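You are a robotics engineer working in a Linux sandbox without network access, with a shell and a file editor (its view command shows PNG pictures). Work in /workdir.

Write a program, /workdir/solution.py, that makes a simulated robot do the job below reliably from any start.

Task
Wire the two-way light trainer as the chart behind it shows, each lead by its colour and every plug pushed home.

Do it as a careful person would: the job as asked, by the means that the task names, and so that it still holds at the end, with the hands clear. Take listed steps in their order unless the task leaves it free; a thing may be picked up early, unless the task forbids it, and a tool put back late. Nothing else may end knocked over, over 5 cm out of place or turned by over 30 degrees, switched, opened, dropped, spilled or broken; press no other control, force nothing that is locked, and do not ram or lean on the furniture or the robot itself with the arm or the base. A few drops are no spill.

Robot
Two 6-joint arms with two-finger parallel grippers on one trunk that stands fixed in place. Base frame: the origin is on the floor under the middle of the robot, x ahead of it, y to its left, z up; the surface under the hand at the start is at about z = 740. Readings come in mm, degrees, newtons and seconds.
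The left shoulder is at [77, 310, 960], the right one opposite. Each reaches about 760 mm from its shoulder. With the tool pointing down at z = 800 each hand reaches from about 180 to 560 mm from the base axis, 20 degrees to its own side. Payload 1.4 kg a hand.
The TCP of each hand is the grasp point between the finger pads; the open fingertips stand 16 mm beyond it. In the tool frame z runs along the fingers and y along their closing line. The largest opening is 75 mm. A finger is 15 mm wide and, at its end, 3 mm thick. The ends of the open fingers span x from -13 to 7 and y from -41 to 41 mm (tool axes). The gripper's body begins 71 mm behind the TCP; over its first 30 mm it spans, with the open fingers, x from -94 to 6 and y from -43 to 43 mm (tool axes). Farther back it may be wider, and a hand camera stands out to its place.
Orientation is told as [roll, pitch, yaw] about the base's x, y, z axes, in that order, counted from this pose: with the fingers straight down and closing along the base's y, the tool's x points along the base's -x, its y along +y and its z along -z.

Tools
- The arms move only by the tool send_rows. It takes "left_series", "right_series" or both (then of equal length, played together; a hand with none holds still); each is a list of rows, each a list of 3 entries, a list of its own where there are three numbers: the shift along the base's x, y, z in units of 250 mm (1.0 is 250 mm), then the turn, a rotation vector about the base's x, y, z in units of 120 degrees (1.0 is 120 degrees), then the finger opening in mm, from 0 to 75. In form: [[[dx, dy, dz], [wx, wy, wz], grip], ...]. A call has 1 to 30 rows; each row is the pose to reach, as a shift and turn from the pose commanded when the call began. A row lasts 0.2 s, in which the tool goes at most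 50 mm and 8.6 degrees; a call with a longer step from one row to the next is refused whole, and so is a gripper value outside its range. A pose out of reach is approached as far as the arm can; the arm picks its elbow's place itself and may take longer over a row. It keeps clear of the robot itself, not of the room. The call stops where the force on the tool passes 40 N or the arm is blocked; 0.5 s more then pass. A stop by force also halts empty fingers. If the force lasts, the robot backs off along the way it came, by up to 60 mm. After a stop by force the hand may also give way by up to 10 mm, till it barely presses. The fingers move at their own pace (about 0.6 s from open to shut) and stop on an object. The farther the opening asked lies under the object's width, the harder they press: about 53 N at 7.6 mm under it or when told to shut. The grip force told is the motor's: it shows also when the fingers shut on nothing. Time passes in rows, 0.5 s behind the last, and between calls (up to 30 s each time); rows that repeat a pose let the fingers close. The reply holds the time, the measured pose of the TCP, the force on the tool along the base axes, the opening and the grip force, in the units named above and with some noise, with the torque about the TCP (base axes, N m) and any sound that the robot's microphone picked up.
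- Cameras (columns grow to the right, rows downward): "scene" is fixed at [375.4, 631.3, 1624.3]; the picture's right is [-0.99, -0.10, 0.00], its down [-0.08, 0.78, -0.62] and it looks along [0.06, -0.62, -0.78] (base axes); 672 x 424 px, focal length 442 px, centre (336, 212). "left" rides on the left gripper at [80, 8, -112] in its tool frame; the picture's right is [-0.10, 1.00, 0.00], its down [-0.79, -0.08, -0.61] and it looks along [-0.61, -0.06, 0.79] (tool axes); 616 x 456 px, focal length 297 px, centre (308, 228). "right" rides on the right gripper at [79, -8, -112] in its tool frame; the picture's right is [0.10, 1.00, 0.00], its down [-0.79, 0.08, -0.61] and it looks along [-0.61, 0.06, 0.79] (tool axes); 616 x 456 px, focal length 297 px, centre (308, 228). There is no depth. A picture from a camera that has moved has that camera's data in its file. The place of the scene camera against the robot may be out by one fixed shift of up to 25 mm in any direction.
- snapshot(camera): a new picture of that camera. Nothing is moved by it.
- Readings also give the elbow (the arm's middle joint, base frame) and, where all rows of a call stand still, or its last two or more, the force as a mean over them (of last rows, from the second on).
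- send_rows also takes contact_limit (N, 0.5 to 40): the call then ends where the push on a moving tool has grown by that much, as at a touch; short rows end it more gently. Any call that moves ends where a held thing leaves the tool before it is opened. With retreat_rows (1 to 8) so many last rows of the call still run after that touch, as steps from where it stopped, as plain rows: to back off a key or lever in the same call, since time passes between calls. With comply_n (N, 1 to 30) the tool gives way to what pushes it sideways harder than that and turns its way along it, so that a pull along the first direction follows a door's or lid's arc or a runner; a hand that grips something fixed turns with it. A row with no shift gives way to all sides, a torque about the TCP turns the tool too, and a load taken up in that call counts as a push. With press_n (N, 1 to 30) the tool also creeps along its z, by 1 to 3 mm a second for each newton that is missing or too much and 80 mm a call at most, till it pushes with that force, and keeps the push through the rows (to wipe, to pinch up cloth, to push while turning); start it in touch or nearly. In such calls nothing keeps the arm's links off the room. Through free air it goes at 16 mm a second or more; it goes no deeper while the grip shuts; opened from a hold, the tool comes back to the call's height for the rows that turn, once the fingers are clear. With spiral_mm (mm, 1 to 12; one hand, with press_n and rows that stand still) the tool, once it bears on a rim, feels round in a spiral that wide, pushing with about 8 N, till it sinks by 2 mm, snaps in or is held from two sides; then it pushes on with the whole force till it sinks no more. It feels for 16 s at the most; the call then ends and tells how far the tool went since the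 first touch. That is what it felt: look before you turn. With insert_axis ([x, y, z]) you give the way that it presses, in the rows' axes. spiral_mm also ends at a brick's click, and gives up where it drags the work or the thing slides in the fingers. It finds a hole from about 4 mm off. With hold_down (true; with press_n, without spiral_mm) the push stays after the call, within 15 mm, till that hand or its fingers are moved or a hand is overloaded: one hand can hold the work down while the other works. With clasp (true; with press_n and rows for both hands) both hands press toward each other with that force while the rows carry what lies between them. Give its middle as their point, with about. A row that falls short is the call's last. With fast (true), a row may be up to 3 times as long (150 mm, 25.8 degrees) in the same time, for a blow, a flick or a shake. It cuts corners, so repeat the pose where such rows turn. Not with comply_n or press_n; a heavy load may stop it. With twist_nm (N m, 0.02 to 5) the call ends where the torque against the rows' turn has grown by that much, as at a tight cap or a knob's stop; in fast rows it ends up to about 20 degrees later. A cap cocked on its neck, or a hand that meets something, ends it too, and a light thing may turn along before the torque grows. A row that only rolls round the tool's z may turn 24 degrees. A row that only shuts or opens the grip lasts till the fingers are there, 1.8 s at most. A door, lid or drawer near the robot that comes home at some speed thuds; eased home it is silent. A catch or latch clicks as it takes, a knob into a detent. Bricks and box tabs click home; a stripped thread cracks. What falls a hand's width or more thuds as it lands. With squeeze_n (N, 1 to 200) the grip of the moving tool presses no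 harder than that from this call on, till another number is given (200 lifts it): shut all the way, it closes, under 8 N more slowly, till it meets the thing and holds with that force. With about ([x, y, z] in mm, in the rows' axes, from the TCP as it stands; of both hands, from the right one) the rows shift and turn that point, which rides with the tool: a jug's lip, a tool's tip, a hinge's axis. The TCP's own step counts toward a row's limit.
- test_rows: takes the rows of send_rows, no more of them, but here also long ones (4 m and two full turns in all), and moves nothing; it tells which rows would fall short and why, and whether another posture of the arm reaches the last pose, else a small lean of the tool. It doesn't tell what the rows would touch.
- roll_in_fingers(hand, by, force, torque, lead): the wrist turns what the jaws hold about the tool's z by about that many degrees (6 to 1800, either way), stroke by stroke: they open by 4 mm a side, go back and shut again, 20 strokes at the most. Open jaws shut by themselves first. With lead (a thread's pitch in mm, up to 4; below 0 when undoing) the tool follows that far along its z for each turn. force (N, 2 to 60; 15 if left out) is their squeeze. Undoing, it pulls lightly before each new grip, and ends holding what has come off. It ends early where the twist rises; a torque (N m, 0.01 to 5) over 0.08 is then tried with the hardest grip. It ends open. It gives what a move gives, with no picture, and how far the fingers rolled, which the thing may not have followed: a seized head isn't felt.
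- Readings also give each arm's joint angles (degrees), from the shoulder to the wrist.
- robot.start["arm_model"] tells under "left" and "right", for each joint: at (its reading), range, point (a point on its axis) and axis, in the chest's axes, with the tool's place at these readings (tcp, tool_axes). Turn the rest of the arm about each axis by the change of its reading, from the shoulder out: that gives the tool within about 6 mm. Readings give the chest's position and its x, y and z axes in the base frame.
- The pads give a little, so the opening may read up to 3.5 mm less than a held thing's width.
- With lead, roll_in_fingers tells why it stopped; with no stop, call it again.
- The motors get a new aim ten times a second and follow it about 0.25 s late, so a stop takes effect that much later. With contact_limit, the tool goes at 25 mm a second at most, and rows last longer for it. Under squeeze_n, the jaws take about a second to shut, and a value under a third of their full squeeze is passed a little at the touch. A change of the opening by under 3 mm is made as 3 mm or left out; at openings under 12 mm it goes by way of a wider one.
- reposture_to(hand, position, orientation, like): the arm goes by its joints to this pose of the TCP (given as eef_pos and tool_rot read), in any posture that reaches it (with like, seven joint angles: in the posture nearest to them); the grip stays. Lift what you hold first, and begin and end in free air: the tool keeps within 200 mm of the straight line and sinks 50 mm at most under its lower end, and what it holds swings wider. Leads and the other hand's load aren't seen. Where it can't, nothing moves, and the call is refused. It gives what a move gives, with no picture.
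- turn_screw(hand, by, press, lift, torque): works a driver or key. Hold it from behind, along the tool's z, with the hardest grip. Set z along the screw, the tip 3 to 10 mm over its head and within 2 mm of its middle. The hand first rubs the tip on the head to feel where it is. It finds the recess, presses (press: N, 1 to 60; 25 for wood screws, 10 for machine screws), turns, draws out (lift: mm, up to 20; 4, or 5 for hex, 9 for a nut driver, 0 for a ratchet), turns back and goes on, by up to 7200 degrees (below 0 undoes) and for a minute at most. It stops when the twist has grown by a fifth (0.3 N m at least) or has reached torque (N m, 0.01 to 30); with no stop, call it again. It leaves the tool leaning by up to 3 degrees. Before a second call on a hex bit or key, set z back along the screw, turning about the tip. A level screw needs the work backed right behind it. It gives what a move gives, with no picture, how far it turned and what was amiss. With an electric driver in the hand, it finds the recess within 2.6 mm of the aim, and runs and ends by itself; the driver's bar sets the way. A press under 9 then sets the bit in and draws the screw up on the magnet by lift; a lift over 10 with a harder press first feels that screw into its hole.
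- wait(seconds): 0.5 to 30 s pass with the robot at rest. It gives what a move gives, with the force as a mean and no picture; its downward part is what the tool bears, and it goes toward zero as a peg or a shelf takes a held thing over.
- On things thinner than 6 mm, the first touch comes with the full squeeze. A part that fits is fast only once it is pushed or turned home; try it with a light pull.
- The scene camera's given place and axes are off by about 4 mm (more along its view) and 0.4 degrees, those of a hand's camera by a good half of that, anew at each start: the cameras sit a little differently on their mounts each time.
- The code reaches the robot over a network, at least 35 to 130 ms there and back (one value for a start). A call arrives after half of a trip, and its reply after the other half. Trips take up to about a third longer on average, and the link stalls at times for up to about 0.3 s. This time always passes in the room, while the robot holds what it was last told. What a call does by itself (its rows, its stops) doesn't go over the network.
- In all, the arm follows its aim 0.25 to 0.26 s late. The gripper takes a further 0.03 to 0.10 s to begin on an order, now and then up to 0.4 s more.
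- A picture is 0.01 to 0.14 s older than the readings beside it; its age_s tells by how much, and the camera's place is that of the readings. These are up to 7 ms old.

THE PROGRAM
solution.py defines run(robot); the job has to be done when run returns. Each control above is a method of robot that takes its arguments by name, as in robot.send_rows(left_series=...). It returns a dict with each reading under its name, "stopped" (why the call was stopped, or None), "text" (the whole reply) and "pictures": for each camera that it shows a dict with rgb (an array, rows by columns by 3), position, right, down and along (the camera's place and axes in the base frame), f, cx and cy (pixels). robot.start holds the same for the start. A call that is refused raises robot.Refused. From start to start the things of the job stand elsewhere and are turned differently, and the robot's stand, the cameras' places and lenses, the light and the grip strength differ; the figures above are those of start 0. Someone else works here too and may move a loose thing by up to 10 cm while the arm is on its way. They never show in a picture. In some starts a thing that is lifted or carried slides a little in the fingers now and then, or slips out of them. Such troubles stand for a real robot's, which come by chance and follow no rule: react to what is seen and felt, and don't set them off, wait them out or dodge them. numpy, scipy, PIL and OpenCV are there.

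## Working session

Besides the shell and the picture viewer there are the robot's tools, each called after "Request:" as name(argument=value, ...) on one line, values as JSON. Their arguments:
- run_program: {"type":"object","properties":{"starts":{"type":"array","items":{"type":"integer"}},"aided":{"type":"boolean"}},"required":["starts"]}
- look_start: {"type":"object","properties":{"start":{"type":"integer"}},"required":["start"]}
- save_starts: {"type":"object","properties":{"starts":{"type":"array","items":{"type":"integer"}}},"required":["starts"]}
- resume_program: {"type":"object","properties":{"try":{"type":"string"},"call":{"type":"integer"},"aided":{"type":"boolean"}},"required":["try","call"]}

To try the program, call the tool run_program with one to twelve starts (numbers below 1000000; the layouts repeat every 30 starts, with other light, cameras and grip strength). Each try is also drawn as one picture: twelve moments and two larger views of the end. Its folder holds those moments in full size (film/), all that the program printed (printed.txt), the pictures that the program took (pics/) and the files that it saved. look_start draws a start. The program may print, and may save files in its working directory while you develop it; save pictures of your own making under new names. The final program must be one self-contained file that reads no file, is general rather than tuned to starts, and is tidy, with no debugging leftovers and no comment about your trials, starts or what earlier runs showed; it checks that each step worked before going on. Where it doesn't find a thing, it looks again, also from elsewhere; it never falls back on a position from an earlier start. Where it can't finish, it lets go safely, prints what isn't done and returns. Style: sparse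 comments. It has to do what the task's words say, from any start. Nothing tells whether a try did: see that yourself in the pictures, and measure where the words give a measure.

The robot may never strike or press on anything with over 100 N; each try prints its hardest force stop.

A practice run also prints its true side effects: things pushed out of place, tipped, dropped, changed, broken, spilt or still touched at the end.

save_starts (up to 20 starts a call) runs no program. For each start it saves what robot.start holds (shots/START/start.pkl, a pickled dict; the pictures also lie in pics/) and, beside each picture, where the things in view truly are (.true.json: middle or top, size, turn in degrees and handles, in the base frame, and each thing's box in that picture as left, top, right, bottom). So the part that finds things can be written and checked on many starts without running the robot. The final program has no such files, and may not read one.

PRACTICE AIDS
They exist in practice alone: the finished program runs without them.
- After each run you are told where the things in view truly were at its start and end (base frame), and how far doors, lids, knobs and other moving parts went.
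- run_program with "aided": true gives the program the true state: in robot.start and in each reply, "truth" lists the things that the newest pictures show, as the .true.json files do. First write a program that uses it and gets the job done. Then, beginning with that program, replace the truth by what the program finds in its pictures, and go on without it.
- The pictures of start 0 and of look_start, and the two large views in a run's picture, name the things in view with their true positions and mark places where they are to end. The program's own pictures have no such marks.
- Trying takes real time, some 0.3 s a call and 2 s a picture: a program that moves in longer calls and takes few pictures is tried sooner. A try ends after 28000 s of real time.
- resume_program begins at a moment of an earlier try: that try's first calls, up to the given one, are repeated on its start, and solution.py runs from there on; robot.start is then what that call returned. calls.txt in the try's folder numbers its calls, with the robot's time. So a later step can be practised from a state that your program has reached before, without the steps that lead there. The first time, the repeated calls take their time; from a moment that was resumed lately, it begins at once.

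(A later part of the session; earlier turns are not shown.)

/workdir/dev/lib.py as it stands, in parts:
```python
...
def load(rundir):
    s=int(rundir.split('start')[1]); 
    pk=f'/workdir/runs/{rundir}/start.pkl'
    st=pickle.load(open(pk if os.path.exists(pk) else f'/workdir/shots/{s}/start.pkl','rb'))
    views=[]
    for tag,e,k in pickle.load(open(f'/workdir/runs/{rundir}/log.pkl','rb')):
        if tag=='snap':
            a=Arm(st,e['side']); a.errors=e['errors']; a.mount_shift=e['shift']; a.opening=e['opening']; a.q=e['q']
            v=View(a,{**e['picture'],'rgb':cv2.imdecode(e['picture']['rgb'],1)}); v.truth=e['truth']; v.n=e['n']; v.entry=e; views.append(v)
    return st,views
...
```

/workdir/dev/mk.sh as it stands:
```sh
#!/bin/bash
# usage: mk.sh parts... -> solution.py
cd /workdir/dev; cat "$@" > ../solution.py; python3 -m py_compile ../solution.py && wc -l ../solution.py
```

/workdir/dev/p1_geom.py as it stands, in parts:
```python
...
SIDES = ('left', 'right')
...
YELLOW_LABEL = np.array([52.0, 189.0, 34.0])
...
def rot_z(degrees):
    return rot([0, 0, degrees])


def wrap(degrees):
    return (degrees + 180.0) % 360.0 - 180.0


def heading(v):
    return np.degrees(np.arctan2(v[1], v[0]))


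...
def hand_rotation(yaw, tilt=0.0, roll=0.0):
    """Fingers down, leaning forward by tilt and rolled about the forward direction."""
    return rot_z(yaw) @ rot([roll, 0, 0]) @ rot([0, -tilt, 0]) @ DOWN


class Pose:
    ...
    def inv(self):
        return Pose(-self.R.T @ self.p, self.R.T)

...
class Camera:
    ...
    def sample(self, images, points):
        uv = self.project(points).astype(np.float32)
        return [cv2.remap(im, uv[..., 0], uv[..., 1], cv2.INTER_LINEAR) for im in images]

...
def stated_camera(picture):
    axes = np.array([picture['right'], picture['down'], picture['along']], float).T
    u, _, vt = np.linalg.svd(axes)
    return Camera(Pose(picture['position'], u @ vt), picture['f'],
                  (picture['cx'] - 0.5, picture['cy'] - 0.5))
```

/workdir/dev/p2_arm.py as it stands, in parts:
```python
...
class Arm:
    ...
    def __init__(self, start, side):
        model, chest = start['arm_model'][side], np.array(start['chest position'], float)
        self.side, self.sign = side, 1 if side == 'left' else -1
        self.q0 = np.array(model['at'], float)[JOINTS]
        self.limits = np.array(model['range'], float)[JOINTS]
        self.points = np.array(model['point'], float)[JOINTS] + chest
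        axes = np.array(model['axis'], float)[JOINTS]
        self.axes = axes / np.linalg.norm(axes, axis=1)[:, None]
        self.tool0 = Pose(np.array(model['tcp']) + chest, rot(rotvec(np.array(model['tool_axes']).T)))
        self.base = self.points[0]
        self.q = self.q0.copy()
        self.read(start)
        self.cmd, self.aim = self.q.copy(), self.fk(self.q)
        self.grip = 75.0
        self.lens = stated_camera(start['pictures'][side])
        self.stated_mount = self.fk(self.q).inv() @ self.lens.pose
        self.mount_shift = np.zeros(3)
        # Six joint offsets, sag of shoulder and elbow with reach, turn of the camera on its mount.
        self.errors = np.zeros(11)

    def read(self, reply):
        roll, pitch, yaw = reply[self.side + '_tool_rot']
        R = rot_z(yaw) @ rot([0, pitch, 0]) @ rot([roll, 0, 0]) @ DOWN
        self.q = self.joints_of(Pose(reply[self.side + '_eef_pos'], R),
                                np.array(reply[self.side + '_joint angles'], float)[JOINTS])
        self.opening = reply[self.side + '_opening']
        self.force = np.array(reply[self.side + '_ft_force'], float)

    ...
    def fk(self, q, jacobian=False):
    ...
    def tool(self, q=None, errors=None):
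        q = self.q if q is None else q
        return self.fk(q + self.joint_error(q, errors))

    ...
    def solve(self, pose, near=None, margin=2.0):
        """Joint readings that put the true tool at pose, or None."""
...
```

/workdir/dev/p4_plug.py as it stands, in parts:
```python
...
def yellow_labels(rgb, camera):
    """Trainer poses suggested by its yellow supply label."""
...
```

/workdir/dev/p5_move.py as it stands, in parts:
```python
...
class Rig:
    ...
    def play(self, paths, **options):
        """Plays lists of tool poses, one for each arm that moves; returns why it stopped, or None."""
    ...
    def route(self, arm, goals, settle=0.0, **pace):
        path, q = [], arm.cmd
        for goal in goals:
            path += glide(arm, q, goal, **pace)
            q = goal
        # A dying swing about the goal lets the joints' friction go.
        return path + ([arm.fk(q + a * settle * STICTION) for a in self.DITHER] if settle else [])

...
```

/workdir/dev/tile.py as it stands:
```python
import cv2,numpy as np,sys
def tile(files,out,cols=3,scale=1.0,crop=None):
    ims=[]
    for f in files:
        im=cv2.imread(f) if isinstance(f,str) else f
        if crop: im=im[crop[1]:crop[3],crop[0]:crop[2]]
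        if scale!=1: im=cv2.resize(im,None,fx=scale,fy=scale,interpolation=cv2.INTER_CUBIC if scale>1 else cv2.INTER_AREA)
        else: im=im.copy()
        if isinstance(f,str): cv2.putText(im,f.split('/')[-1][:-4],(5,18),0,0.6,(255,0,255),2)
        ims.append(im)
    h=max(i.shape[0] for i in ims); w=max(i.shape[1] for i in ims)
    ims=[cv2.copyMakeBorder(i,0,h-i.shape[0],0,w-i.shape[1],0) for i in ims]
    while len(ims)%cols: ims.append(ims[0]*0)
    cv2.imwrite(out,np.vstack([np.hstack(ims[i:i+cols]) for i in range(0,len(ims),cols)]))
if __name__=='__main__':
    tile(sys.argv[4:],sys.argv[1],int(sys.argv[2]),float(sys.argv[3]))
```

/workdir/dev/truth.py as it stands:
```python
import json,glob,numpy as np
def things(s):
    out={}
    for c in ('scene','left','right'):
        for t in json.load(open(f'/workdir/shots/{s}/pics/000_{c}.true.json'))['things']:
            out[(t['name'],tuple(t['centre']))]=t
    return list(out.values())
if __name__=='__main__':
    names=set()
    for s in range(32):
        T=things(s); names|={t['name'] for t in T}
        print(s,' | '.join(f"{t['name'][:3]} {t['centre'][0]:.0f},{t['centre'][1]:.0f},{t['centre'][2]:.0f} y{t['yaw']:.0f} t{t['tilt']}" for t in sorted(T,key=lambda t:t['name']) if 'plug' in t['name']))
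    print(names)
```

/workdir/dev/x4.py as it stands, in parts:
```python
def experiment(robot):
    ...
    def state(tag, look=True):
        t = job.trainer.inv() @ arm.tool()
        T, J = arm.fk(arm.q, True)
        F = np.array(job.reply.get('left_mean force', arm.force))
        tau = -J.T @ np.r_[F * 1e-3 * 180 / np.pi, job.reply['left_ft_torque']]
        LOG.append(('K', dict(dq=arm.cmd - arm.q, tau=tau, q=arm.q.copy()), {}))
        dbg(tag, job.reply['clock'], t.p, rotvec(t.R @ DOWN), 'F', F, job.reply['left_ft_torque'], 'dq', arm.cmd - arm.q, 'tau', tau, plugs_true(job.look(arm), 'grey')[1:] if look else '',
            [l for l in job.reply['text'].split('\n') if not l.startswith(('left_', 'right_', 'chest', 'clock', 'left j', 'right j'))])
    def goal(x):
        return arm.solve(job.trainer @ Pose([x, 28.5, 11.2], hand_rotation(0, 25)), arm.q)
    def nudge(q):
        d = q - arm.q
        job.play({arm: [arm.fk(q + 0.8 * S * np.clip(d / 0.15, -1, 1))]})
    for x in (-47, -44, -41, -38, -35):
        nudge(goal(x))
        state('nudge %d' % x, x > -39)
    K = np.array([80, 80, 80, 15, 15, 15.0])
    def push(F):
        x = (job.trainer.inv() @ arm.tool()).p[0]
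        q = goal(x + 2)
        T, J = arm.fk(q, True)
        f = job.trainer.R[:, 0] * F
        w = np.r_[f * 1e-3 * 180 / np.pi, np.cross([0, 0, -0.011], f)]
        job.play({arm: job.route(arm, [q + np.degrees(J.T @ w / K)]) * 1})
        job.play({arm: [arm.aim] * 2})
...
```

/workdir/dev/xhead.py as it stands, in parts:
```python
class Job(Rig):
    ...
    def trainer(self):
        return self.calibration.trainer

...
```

View /workdir/dev/t.png

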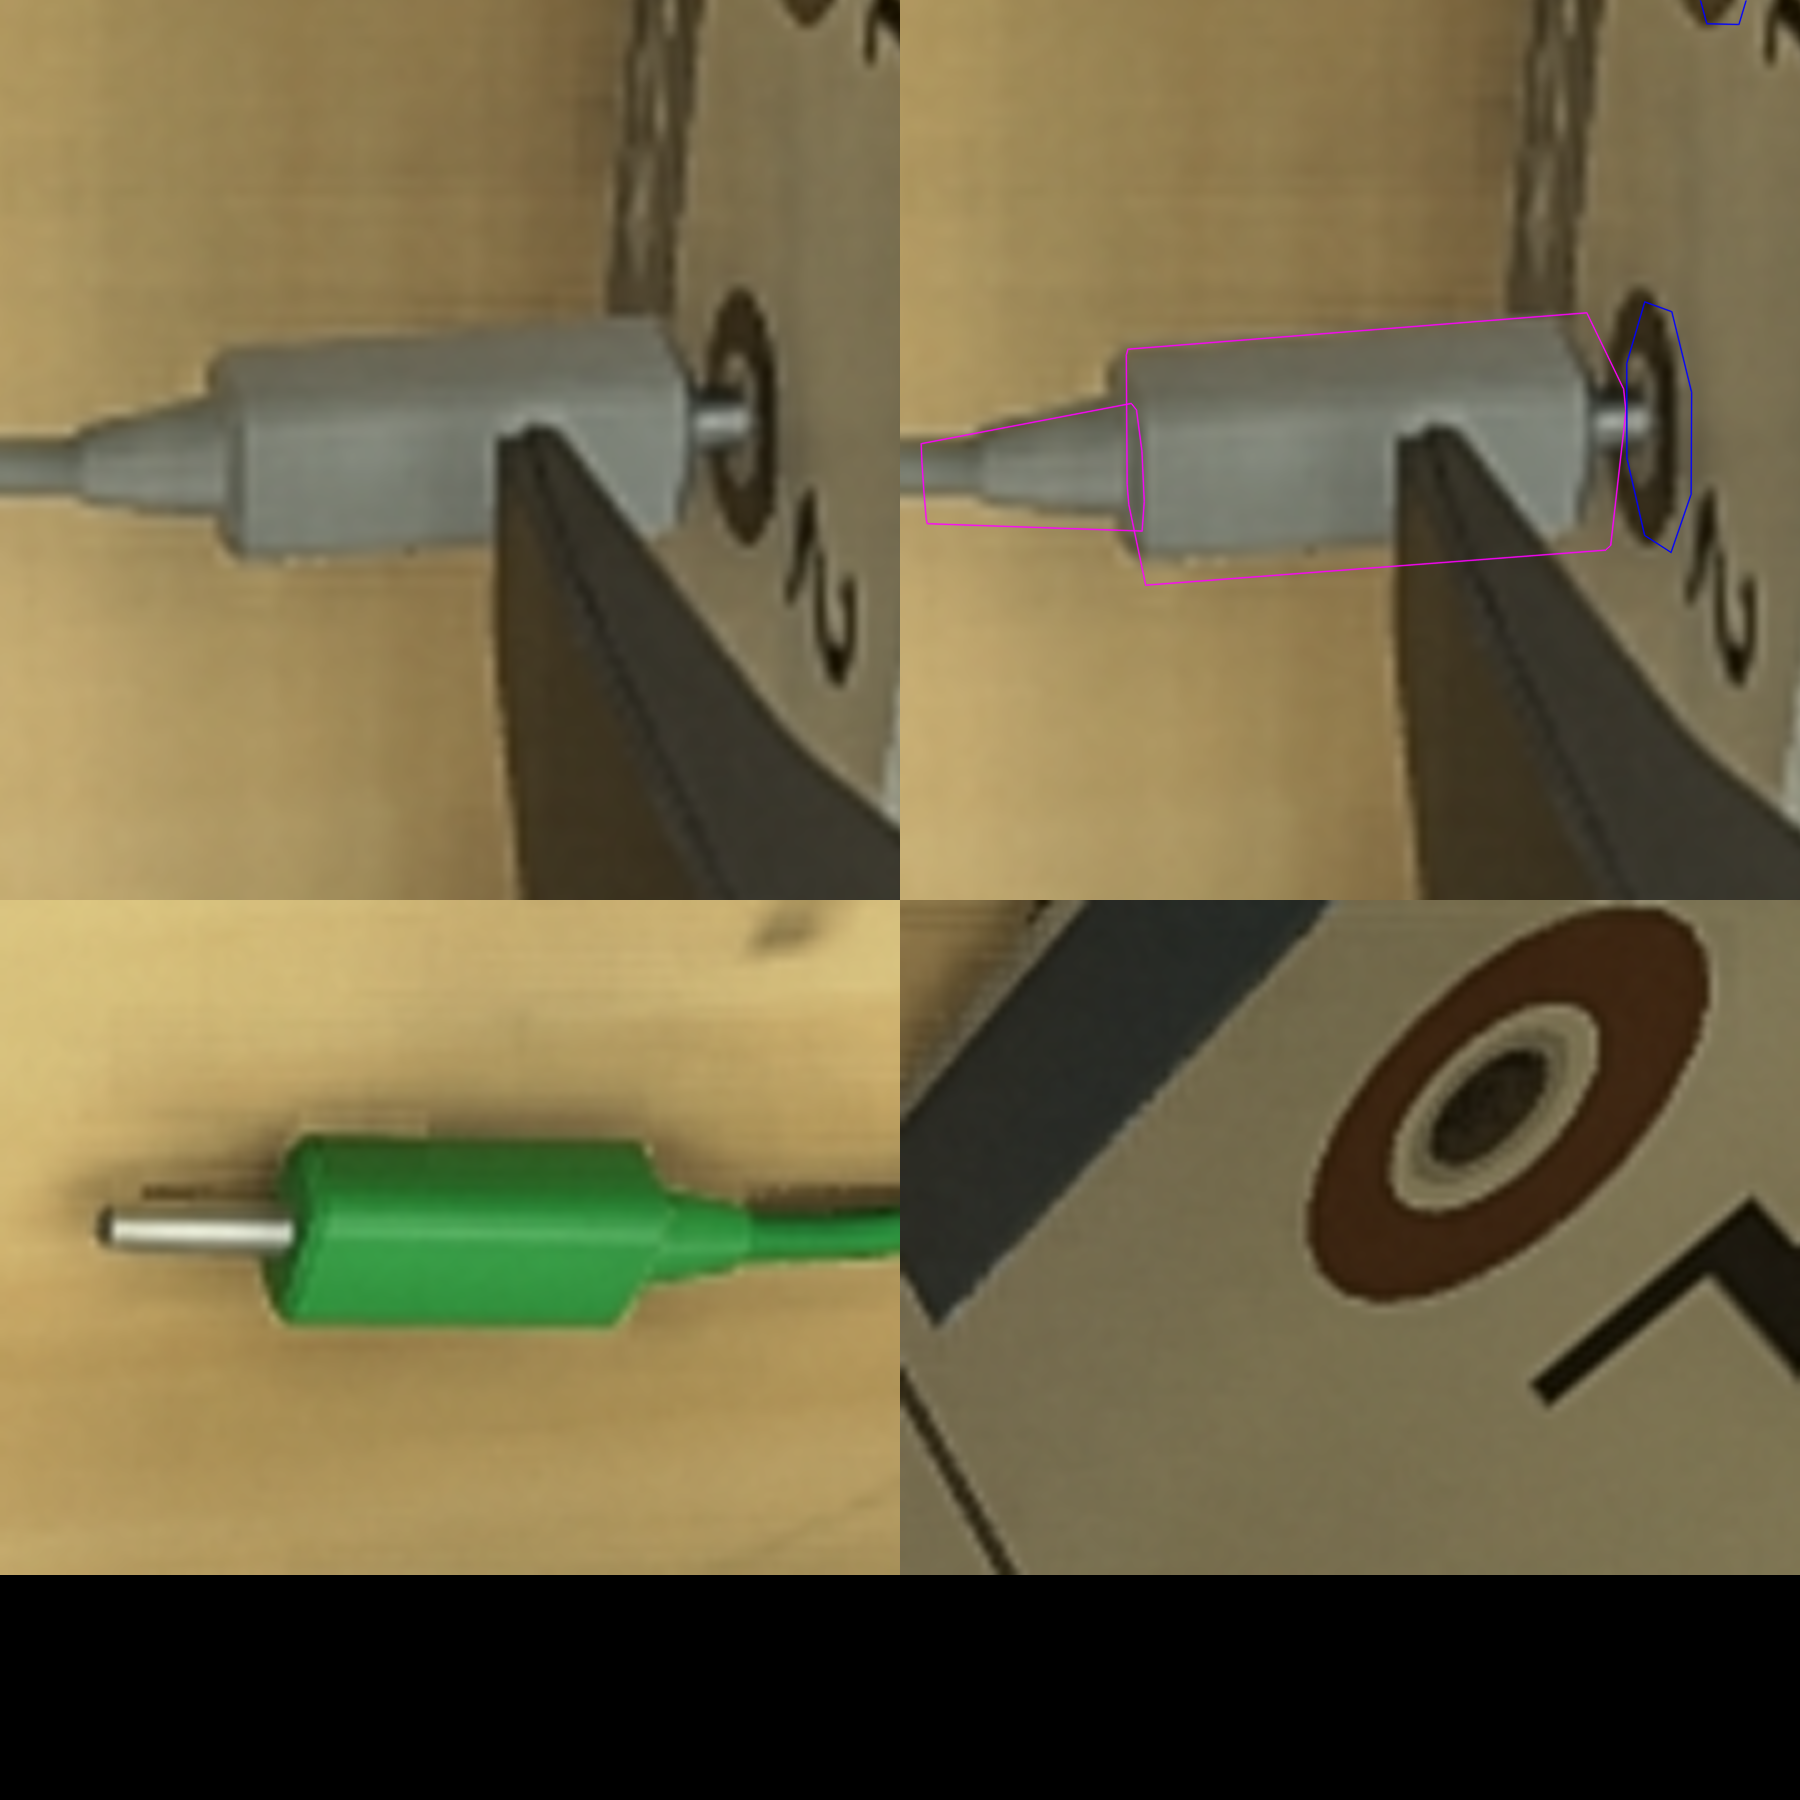

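```bash
cd /workdir/dev; python3 - <<'EOF'
s=open('x4.py').read()
s=s[:s.index("    K = np.array")]+'''    K = np.array([80, 80, 80, 12, 11, 11.0])
    def cmd(F, lead, turn=(0, 0, 0), side=(0, 0, 0)):
        x = (job.trainer.inv() @ arm.tool()).p[0]
        q = arm.solve(job.trainer @ Pose([min(x + lead, -28 + 0.25 * F), 28.7, 11.4], hand_rotation(0, 25)), arm.q)
        T, J = arm.fk(q, True)
        f = job.trainer.R @ (np.array([F, 0, 0]) + side)
        w = np.r_[f * 1e-3 * 180 / np.pi, np.cross([0, 0, -0.011], f) + turn]
        return q + np.degrees(J.T @ w / K)
    def push(F, lead=2, **kw):
        job.play({arm: (lambda p: p + p[-1:] * 2)(job.route(arm, [cmd(F, lead, **kw)]))})
        state('push %d %s' % (F, kw))
    for F in (4, 7, 10, 14, 20):
        push(F)
    for turn in ((0, .3, 0), (0, -.3, 0), (0, 0, .3), (0, 0, -.3)):
        push(20, turn=turn)
    for F in (26, 31, 36, 20, 8, 0):
        push(F)
    for F in (-3, -5, -7, -9, -11, -14):
        push(F, 0)
        if (job.trainer.inv() @ arm.tool()).p[0] < -45: break
'''
open('x6.py','w').write(s)
EOF
./mk.sh p[1-5]_*.py xhead.py x6.py
```

```text
772 ../solution.py
```

Request:
resume_program(try="007_start0", call=57, aided=true)

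```text
start 0: the program ran to its end; ended at 140 s after 50 calls; force stops 1, the hardest at 40 N; side effects: tw grey lead b is still touched; picture: runs/012_start0/film.png
truly, at the start (base frame, mm): brown patch lead middle [591.0, 377.0, 743.0]; brown plug middle [645.0, 285.0, 746.0], turned -162.0 degrees; brown plug middle [601.0, 272.0, 746.0], turned -162.0 degrees; black patch lead middle [707.0, -410.0, 743.0]; black plug middle [631.0, -336.0, 746.0], turned 33.0 degrees; black plug middle [670.0, -311.0, 746.0], turned 33.0 degrees; grey patch lead middle [441.0, 335.0, 743.0]; grey plug middle [451.0, 230.0, 746.0], turned 173.0 degrees; grey plug middle [405.0, 235.0, 746.0], turned 173.0 degrees; orange patch lead middle [432.0, -529.0, 743.0]; orange plug middle [429.0, -424.0, 746.0], turned -11.0 degrees; orange plug middle [474.0, -432.0, 746.0], turned -11.0 degrees; blue patch lead middle [347.0, -427.0, 742.0]; blue plug middle [360.0, -273.0, 746.0], turned -13.0 degrees; blue plug middle [404.0, -283.0, 746.0], turned -13.0 degrees; green patch lead middle [366.0, 242.0, 742.0]
truly, at the end (base frame, mm): brown patch lead middle [591.0, 377.0, 743.0]; brown plug middle [645.0, 285.0, 746.0], turned -162.0 degrees; brown plug middle [601.0, 272.0, 746.0], turned -162.0 degrees; black patch lead middle [707.0, -410.0, 743.0]; black plug middle [631.0, -336.0, 746.0], turned 33.0 degrees; black plug middle [670.0, -311.0, 746.0], turned 33.0 degrees; grey patch lead middle [359.0, 48.0, 756.0]; grey plug middle [411.0, 188.0, 746.0], turned -39.0 degrees; grey plug middle [463.0, -43.0, 779.0], turned -90.0 degrees; orange patch lead middle [432.0, -529.0, 743.0]; orange plug middle [429.0, -424.0, 746.0], turned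 -11.0 degrees; orange plug middle [474.0, -432.0, 746.0], turned -11.0 degrees; blue patch lead middle [347.0, -427.0, 742.0]; blue plug middle [360.0, -273.0, 746.0], turned -13.0 degrees; blue plug middle [404.0, -283.0, 746.0], turned -13.0 degrees; green patch lead middle [365.0, 241.0, 742.0]
```

```bash
cd /workdir; cat runs/012*/dbg.txt | cut -c1-900 | sed 's/tau \[[^]]*\]//'
```

```text
nudge -47 104.3 [-46.6, 27.9, 13.4] [0.0, -25.2, 0.1] F [-1.8, 1.1, -0.1] [0.0, -0.03, -0.03] dq [-0.4, 0.9, -0.5, 0.2, -0.6, -0.5]   []
nudge -44 105.2 [-41.6, 27.3, 13.2] [-0.1, -25.1, 0.1] F [-2.0, 2.3, -0.7] [-0.01, -0.01, -0.01] dq [-0.2, 0.4, 0.3, -0.6, -0.4, -0.4]   []
nudge -41 106.0 [-40.9, 28.5, 11.5] [-0.1, -25.1, 0.1] F [0.1, -0.5, 1.2] [0.04, 0.01, 0.02] dq [-0.3, 0.8, 0.5, -0.4, -0.1, -0.5]   []
nudge -38 106.8 [-39.6, 29.2, 11.2] [0.3, -24.6, 0.0] F [-2.7, 1.3, -0.7] [-0.03, 0.02, 0.01] dq [-0.4, 0.6, -0.5, -0.2, -0.1, -0.6]  [([449.0, -43.0, 780.0], -91.0, 90)] []
nudge -35 107.8 [-37.4, 29.1, 11.4] [0.3, -24.4, -0.3] F [-1.6, 0.2, -0.9] [0.03, 0.03, 0.0] dq [-0.4, 0.6, -0.4, -1.5, 0.3, -0.4]  [([451.0, -43.0, 780.0], -91.0, 90)] []
push 4 {} 109.2 [-35.0, 29.2, 11.4] [0.3, -25.0, 0.1] F [-3.2, -1.1, 1.4] [0.0, 0.02, 0.0] dq [-1.0, -0.6, -0.3, -3.8, 2.3, -0.1]  [([452.0, -43.0, 780.0], -91.0, 90)] []
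push 7 {} 110.5 [-33.6, 29.9, 11.4] [0.3, -25.2, 0.3] F [-6.7, -0.2, -1.3] [0.05, 0.09, -0.01] dq [-1.8, -0.4, -1.6, -5.9, 3.9, -0.3]  [([453.0, -43.0, 780.0], -91.0, 90)] []
push 10 {} 111.9 [-28.7, 30.3, 11.2] [-0.0, -25.8, 0.8] F [-7.9, -0.6, -3.0] [0.05, 0.15, -0.07] dq [-2.2, -0.6, -2.5, -7.5, 5.6, -0.4]  [([457.0, -43.0, 780.0], -90.0, 91)] []
push 14 {} 113.3 [-26.2, 30.9, 11.5] [0.3, -25.8, 0.6] F [-14.7, 2.8, -1.9] [0.0, 0.14, 0.0] dq [-3.4, -0.7, -3.7, -11.0, 7.7, -0.4]  [([458.0, -43.0, 780.0], -91.0, 90)] []
push 20 {} 114.9 [-21.4, 31.9, 12.0] [0.4, -25.9, 0.8] F [-16.9, -0.6, -4.1] [0.09, 0.36, 0.01] dq [-4.7, -1.4, -4.2, -16.5, 11.2, -0.4]  [([461.0, -43.0, 780.0], -91.0, 90)] []
push 20 {'turn': (0, 0.3, 0)} 116.2 [-21.4, 31.8, 12.2] [0.1, -25.2, 0.8] F [-17.6, 1.9, -2.4] [-0.01, 0.23, 0.0] dq [-4.5, -1.3, -3.9, -15.9, 10.9, -0.4]  [([461.0, -43.0, 780.0], -91.0, 90)] []
push 20 {'turn': (0, -0.3, 0)} 117.6 [-19.7, 31.9, 12.4] [0.0, -25.4, 1.0] F [-17.8, 1.8, -4.2] [0.03, 0.35, -0.07] dq [-4.4, -1.7, -4.0, -17.8, 12.9, -0.4]  [([462.0, -43.0, 780.0], -91.0, 90)] ['heard: snap']
push 20 {'turn': (0, 0, 0.3)} 119.0 [-19.7, 31.5, 12.3] [-0.2, -25.3, 1.7] F [-16.4, -0.6, -1.6] [-0.01, 0.32, -0.08] dq [-4.6, -1.5, -3.9, -16.7, 12.4, 0.3]  [([462.0, -43.0, 780.0], -90.0, 90)] []
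push 20 {'turn': (0, 0, -0.3)} 120.3 [-19.8, 32.0, 12.4] [0.1, -25.3, -0.0] F [-16.4, 0.4, -1.7] [0.0, 0.3, 0.01] dq [-4.2, -1.6, -3.7, -16.9, 11.5, -0.9]  [([462.0, -43.0, 780.0], -91.0, 90)] []
push 26 {} 121.9 [-17.1, 32.9, 12.6] [0.1, -25.7, 0.8] F [-24.9, 2.7, -1.8] [-0.04, 0.16, 0.09] dq [-5.8, -2.0, -5.1, -21.7, 15.2, -0.2]  [([463.0, -43.0, 780.0], -91.0, 90)] []
STOPPED 123.8 stopped in row 3 (left hand): the arm was blocked; the commanded pose is now the measured one
push 31 {} 123.8 [-24.8, 29.9, 12.2] [-1.3, -23.1, 0.5] F [-29.0, 1.5, -2.9] [-0.03, 0.14, -0.03] dq [0.0, 0.0, 0.0, 0.0, 0.0, 0.0]  [([463.0, -43.0, 780.0], -90.0, 88)] ['stops so far: 1', 'stopped in row 3 (left hand): the arm was blocked; the commanded pose is now the measured one']
STOPPED 126.2 stopped in row 9 (left hand): the force on the tool passed its limit at 40 N (the readings are from after the stop); the commanded pose is now the measured one
push 36 {} 126.2 [-24.2, 30.1, 12.5] [-2.6, -21.6, 1.0] F [-40.1, 5.6, 2.4] [-0.03, -0.11, -0.01] dq [0.0, 0.0, 0.0, 0.0, 0.0, 0.0]  [([463.0, -43.0, 780.0], -90.0, 88)] ['stops so far: 2, the hardest at 40 N', 'stopped in row 9 (left hand): the force on the tool passed its limit at 40 N (the readings are from after the stop); the commanded pose is now the measured one']
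push 20 {} 128.2 [-18.3, 32.1, 11.5] [0.2, -25.0, 0.6] F [-23.9, 3.4, 2.6] [-0.07, 0.22, 0.06] dq [-4.2, -2.2, -2.6, -17.7, 12.1, -0.0]  [([463.0, -43.0, 780.0], -91.0, 90)] ['stops so far: 2, the hardest at 40 N']
push 8 {} 129.9 [-22.4, 29.8, 10.8] [0.8, -25.3, 0.1] F [-7.2, -1.7, 2.1] [-0.05, 0.24, 0.04] dq [-1.8, -1.6, 0.1, -7.8, 4.1, 0.0]  [([463.0, -43.0, 780.0], -90.0, 91)] ['stops so far: 2, the hardest at 40 N']
push 0 {} 131.5 [-25.7, 28.1, 9.9] [0.8, -25.5, -0.2] F [-0.6, -1.2, 1.2] [-0.05, 0.18, 0.02] dq [-0.2, -0.8, 1.2, -0.5, -0.9, 0.1]  [([463.0, -43.0, 780.0], -90.0, 92)] ['stops so far: 2, the hardest at 40 N']
push -3 {} 132.9 [-27.4, 26.8, 9.9] [0.7, -25.5, -0.4] F [1.8, -2.4, 3.9] [-0.03, 0.08, 0.03] dq [0.4, -0.6, 1.7, 2.1, -2.7, 0.2]  [([463.0, -43.0, 779.0], -90.0, 92)] ['stops so far: 2, the hardest at 40 N']
push -5 {} 134.3 [-28.5, 26.5, 9.9] [0.5, -25.8, -0.5] F [4.5, -2.4, 3.0] [0.0, 0.15, -0.02] dq [0.8, -0.0, 1.3, 4.6, -4.0, 0.3]  [([463.0, -43.0, 779.0], -90.0, 92)] ['stops so far: 2, the hardest at 40 N']
push -7 {} 135.6 [-30.0, 26.5, 9.3] [0.4, -25.8, -0.6] F [5.8, -1.8, 2.8] [-0.03, 0.15, -0.04] dq [1.2, 0.4, 1.1, 6.7, -5.1, 0.3]  [([463.0, -43.0, 779.0], -90.0, 92)] ['stops so far: 2, the hardest at 40 N']
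push -9 {} 137.0 [-31.3, 26.6, 9.1] [0.2, -25.9, -0.6] F [8.3, -2.5, 2.6] [-0.01, 0.15, -0.04] dq [1.7, 0.8, 0.7, 8.9, -6.3, 0.3]  [([463.0, -43.0, 779.0], -90.0, 92)] ['stops so far: 2, the hardest at 40 N']
push -11 {} 138.4 [-31.9, 26.5, 8.9] [0.1, -25.9, -0.8] F [10.5, -2.6, 1.7] [-0.01, 0.24, -0.07] dq [2.2, 0.9, 1.2, 10.7, -7.5, 0.5]  [([463.0, -43.0, 779.0], -90.0, 92)] ['stops so far: 2, the hardest at 40 N']
push -14 {} 139.8 [-33.1, 25.9, 8.8] [0.1, -25.8, -0.8] F [12.7, -1.7, 1.8] [-0.02, 0.16, -0.08] dq [2.8, 1.1, 1.9, 13.0, -9.3, 0.4]  [([463.0, -43.0, 779.0], -90.0, 92)] ['stops so far: 2, the hardest at 40 N']
```

```bash
cd /workdir; ls -l --time-style=full-iso runs/005_start*/log.pkl runs/005_start*/solution.py; python3 - <<'EOF'
import pickle
L=pickle.load(open('/workdir/runs/012_start0/log.pkl','rb'))
for t,e,k in L:
    if t=='move' and 'snap' in e['text']: print({k:v for k,v in e.items() if k not in('text','truth')})
EOF
tail -2 runs/005_start*/calls.txt
```

```text
-rw-r--r-- 1 agent agent 42763774 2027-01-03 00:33:42.344750140 +0000 runs/005_start0/log.pkl
-rw-r--r-- 1 agent agent     2968 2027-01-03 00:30:04.957013382 +0000 runs/005_start0/solution.py
-rw-r--r-- 1 agent agent 42764088 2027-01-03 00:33:30.792750659 +0000 runs/005_start1/log.pkl
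-rw-r--r-- 1 agent agent     2968 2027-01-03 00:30:05.789420579 +0000 runs/005_start1/solution.py
-rw-r--r-- 1 agent agent 42763962 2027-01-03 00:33:30.984750651 +0000 runs/005_start2/log.pkl
-rw-r--r-- 1 agent agent     2968 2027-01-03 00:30:04.803251191 +0000 runs/005_start2/solution.py
{'stopped': None, 'clock': 117.6, 'left_eef_pos': [449.8, -41.5, 795.8], 'left_tool_rot': [1.5, -26.5, -1.0], 'left_ft_force': [-17.4, 1.5, -3.0], 'left_mean force': [-17.77, 1.77, -4.17], 'left_ft_torque': [0.03, 0.35, -0.07], 'left_opening': 11.2, 'left_grasp_force': 53.1, 'left_joint angles': [44.2, 53.7, 0.0, 69.1, 38.3, 109.0, 40.4], 'left_elbow': [227.0, 138.1, 1116.0], 'right_eef_pos': [258.1, -415.7, 1000.7], 'right_tool_rot': [-0.3, 0.3, -20.1], 'right_ft_force': [-0.1, 0.5, 0.0], 'right_mean force': [-0.63, 1.05, -0.83], 'right_ft_torque': [-0.01, 0.01, -0.03], 'right_opening': 74.9, 'right_grasp_force': 0.1, 'right_joint angles': [-28.5, 0.5, 0.0, 99.5, 80.3, 90.4, -8.4], 'right_elbow': [79.0, -310.9, 1223.8], "left joints allow a turn about the tool's z of": [160.0, -70.0], 'chest position': [-0.1, 0.0, 960.0], 'chest axes': [[1.0, 0.0, 0.0003], [0.0, 1.0, 0.0], [-0.0003, 0.0, 1.0]], 'heard': 'snap'}tail: option used in invalid context -- 2
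```

```bash
cd /workdir/dev; cat > an14.py <<'EOF'
from lib import *
from truth import things
ims=[];TT={}
for s in range(30):
    st=pickle.load(open(f'/workdir/shots/{s}/start.pkl','rb')); p=st['pictures']['scene']; cam=stated_camera(p)
    e,T=min(yellow_labels(p['rgb'],cam),key=lambda f:f[0]); lab=T(YELLOW_LABEL)
    T=min((Pose(lab-rot_z(T.yaw+k)@YELLOW_LABEL,rot_z(T.yaw+k)) for k in (0,90,-90)),key=lambda t:abs(wrap(heading(t.p)-t.yaw))); TT[s]=(T.p,T.yaw)
    k=0.44
    y,x=np.meshgrid(680-np.arange(600)/k,380-np.arange(300)/k)
    im=cam.sample([np.ascontiguousarray(p['rgb'][...,::-1])],T(np.stack([x,y,0*x-37],-1)))[0]
    def px(P): q=T.inv()(np.array(P,float)); return int((680-q[1])*k),int((380-q[0])*k)
    for b in ([60,300,0],[60,-300,0]): cv2.circle(im,px(b),int(576*k),(255,255,0),1)
    cv2.putText(im,f'{s} {T.p[0]:.0f},{T.p[1]:.0f},{T.yaw:.0f}',(5,15),0,0.5,(255,0,255),2)
    ims.append(im)
pickle.dump(TT,open('trainers.pkl','wb'))
tile(ims[:15],'t.png',3); tile(ims[15:],'t2.png',3)
EOF
python3 an14.py
```

```text
Traceback (most recent call last):
  File "/workdir/dev/an14.py", line 6, in <module>
    e,T=min(yellow_labels(p['rgb'],cam),key=lambda f:f[0]); lab=T(YELLOW_LABEL)
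        ~~~^^^^^^^^^^^^^^^^^^^^^^^^^^^^^^^^^^^^^^^^^^^^^^^
ValueError: min() iterable argument is empty
```

View /workdir/dev/t.png

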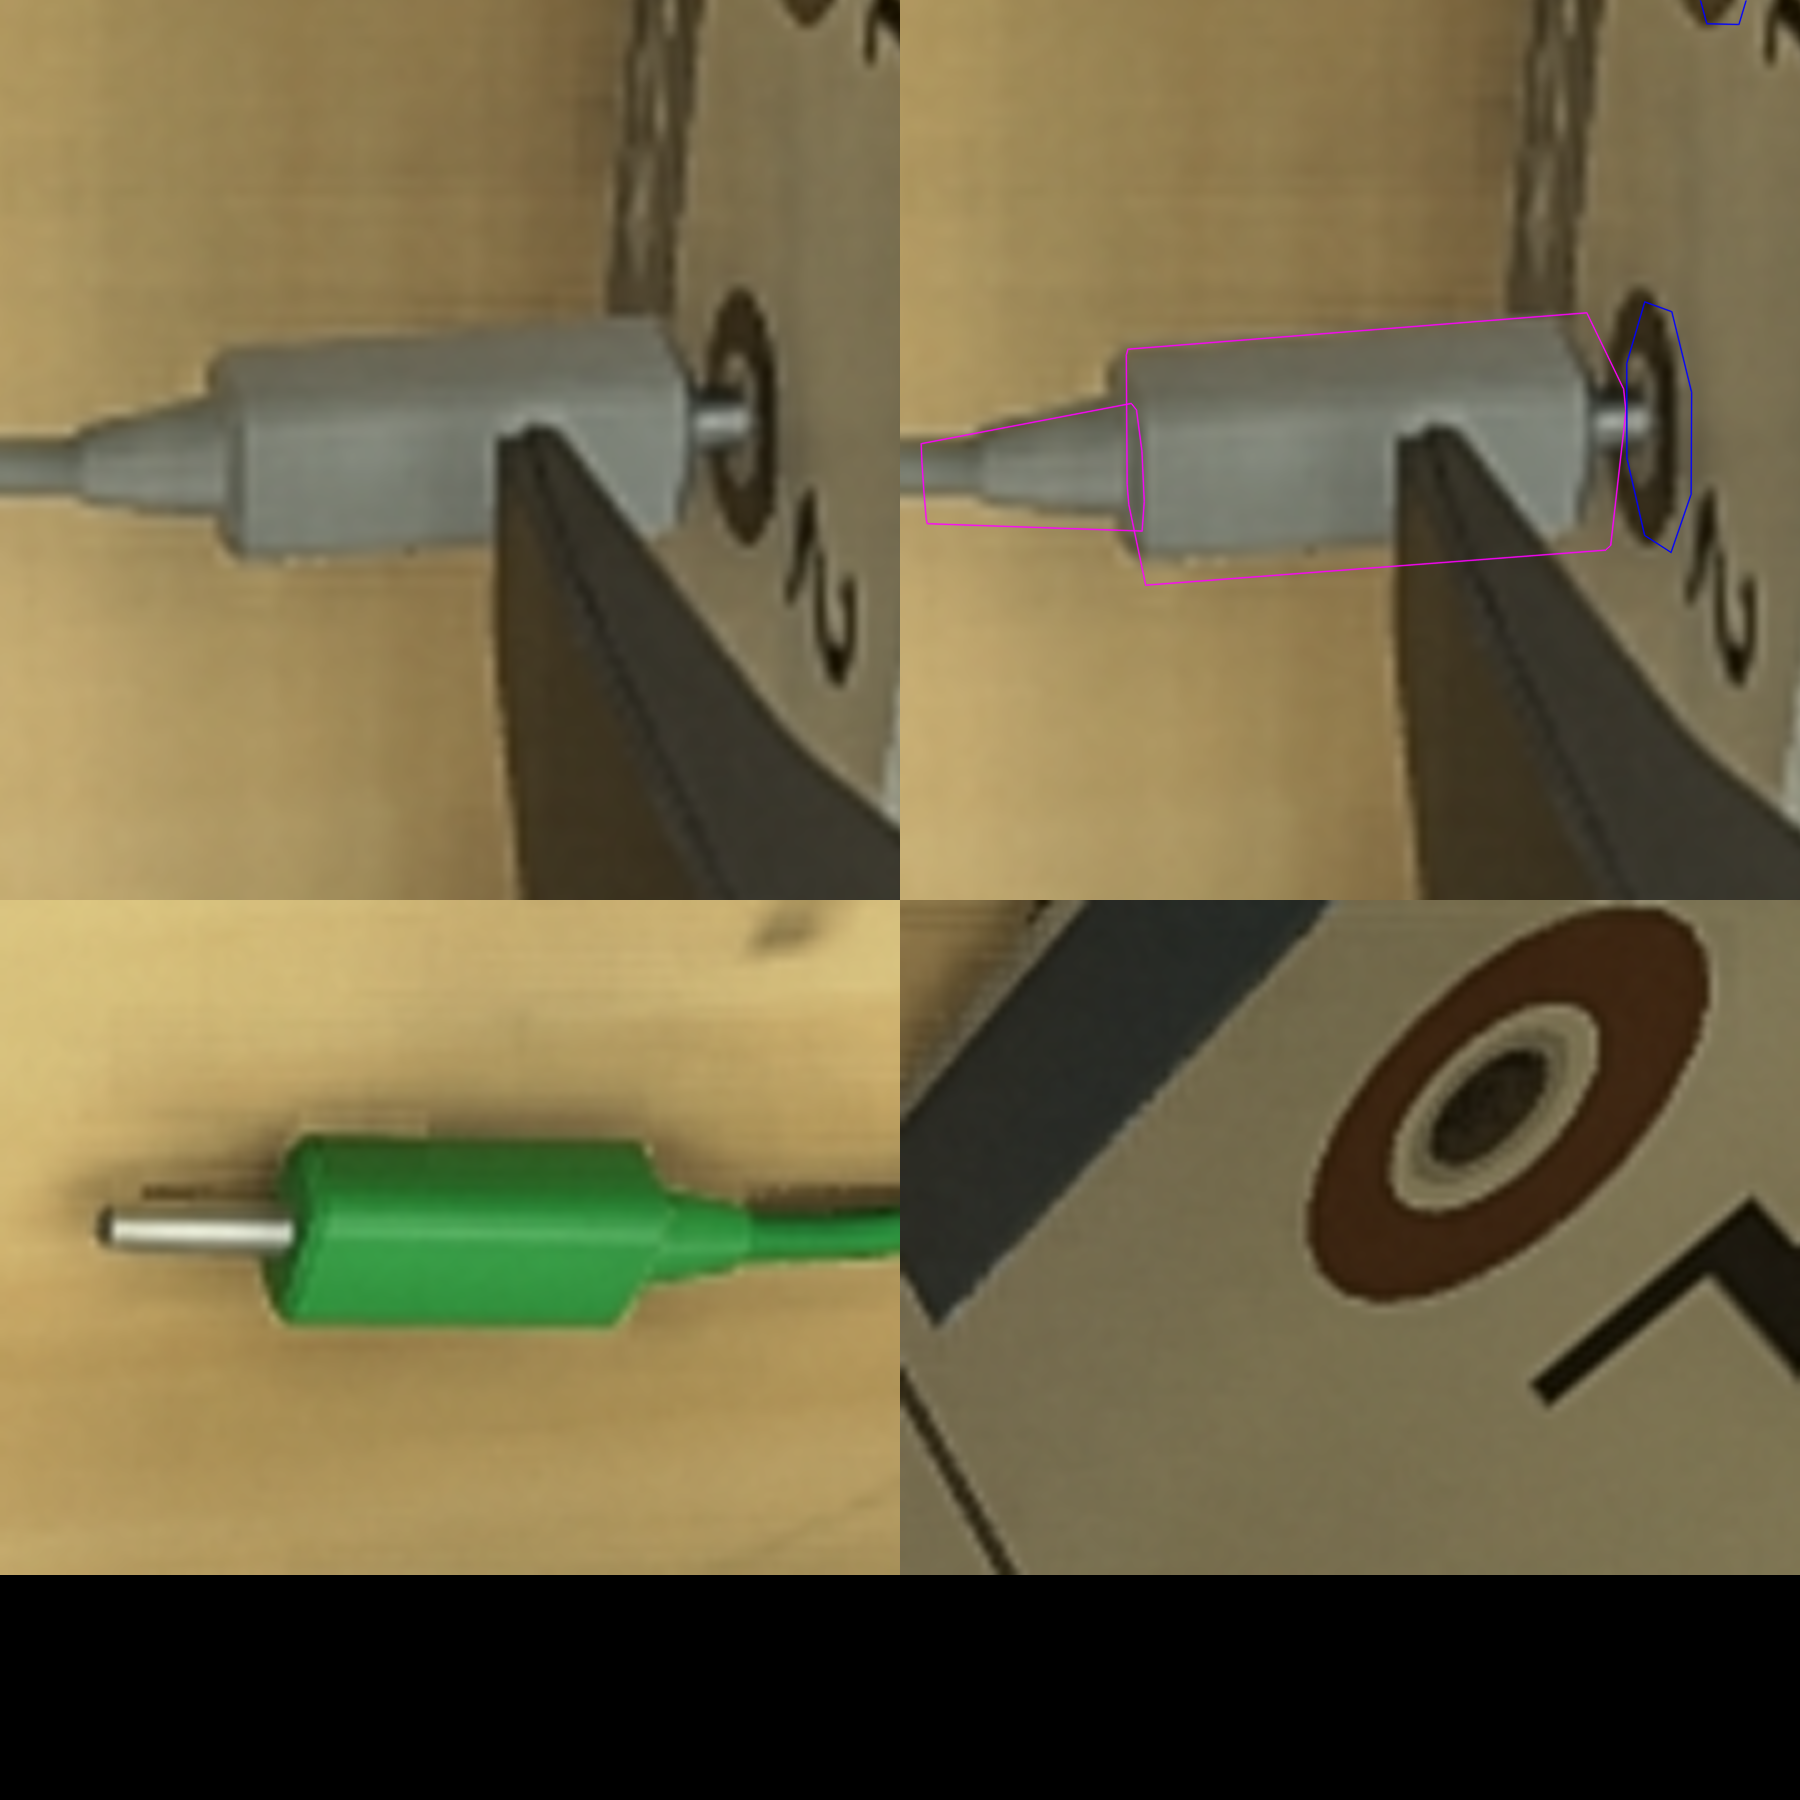

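View /workdir/dev/t2.png

```text
The path /workdir/dev/t2.png does not exist. Please provide a valid path.
```

```bash
cd /workdir/dev; python3 - <<'EOF'
s=open('an14.py').read()
s=s.replace("e,T=min(yellow_labels(p['rgb'],cam),key=lambda f:f[0])","e,T=min(yellow_labels(p['rgb'],cam) or [f for c in SIDES for f in yellow_labels(st['pictures'][c]['rgb'],stated_camera(st['pictures'][c]))],key=lambda f:f[0])")
open('an14.py','w').write(s)
EOF
python3 an14.py
```

```text
(no output)
```

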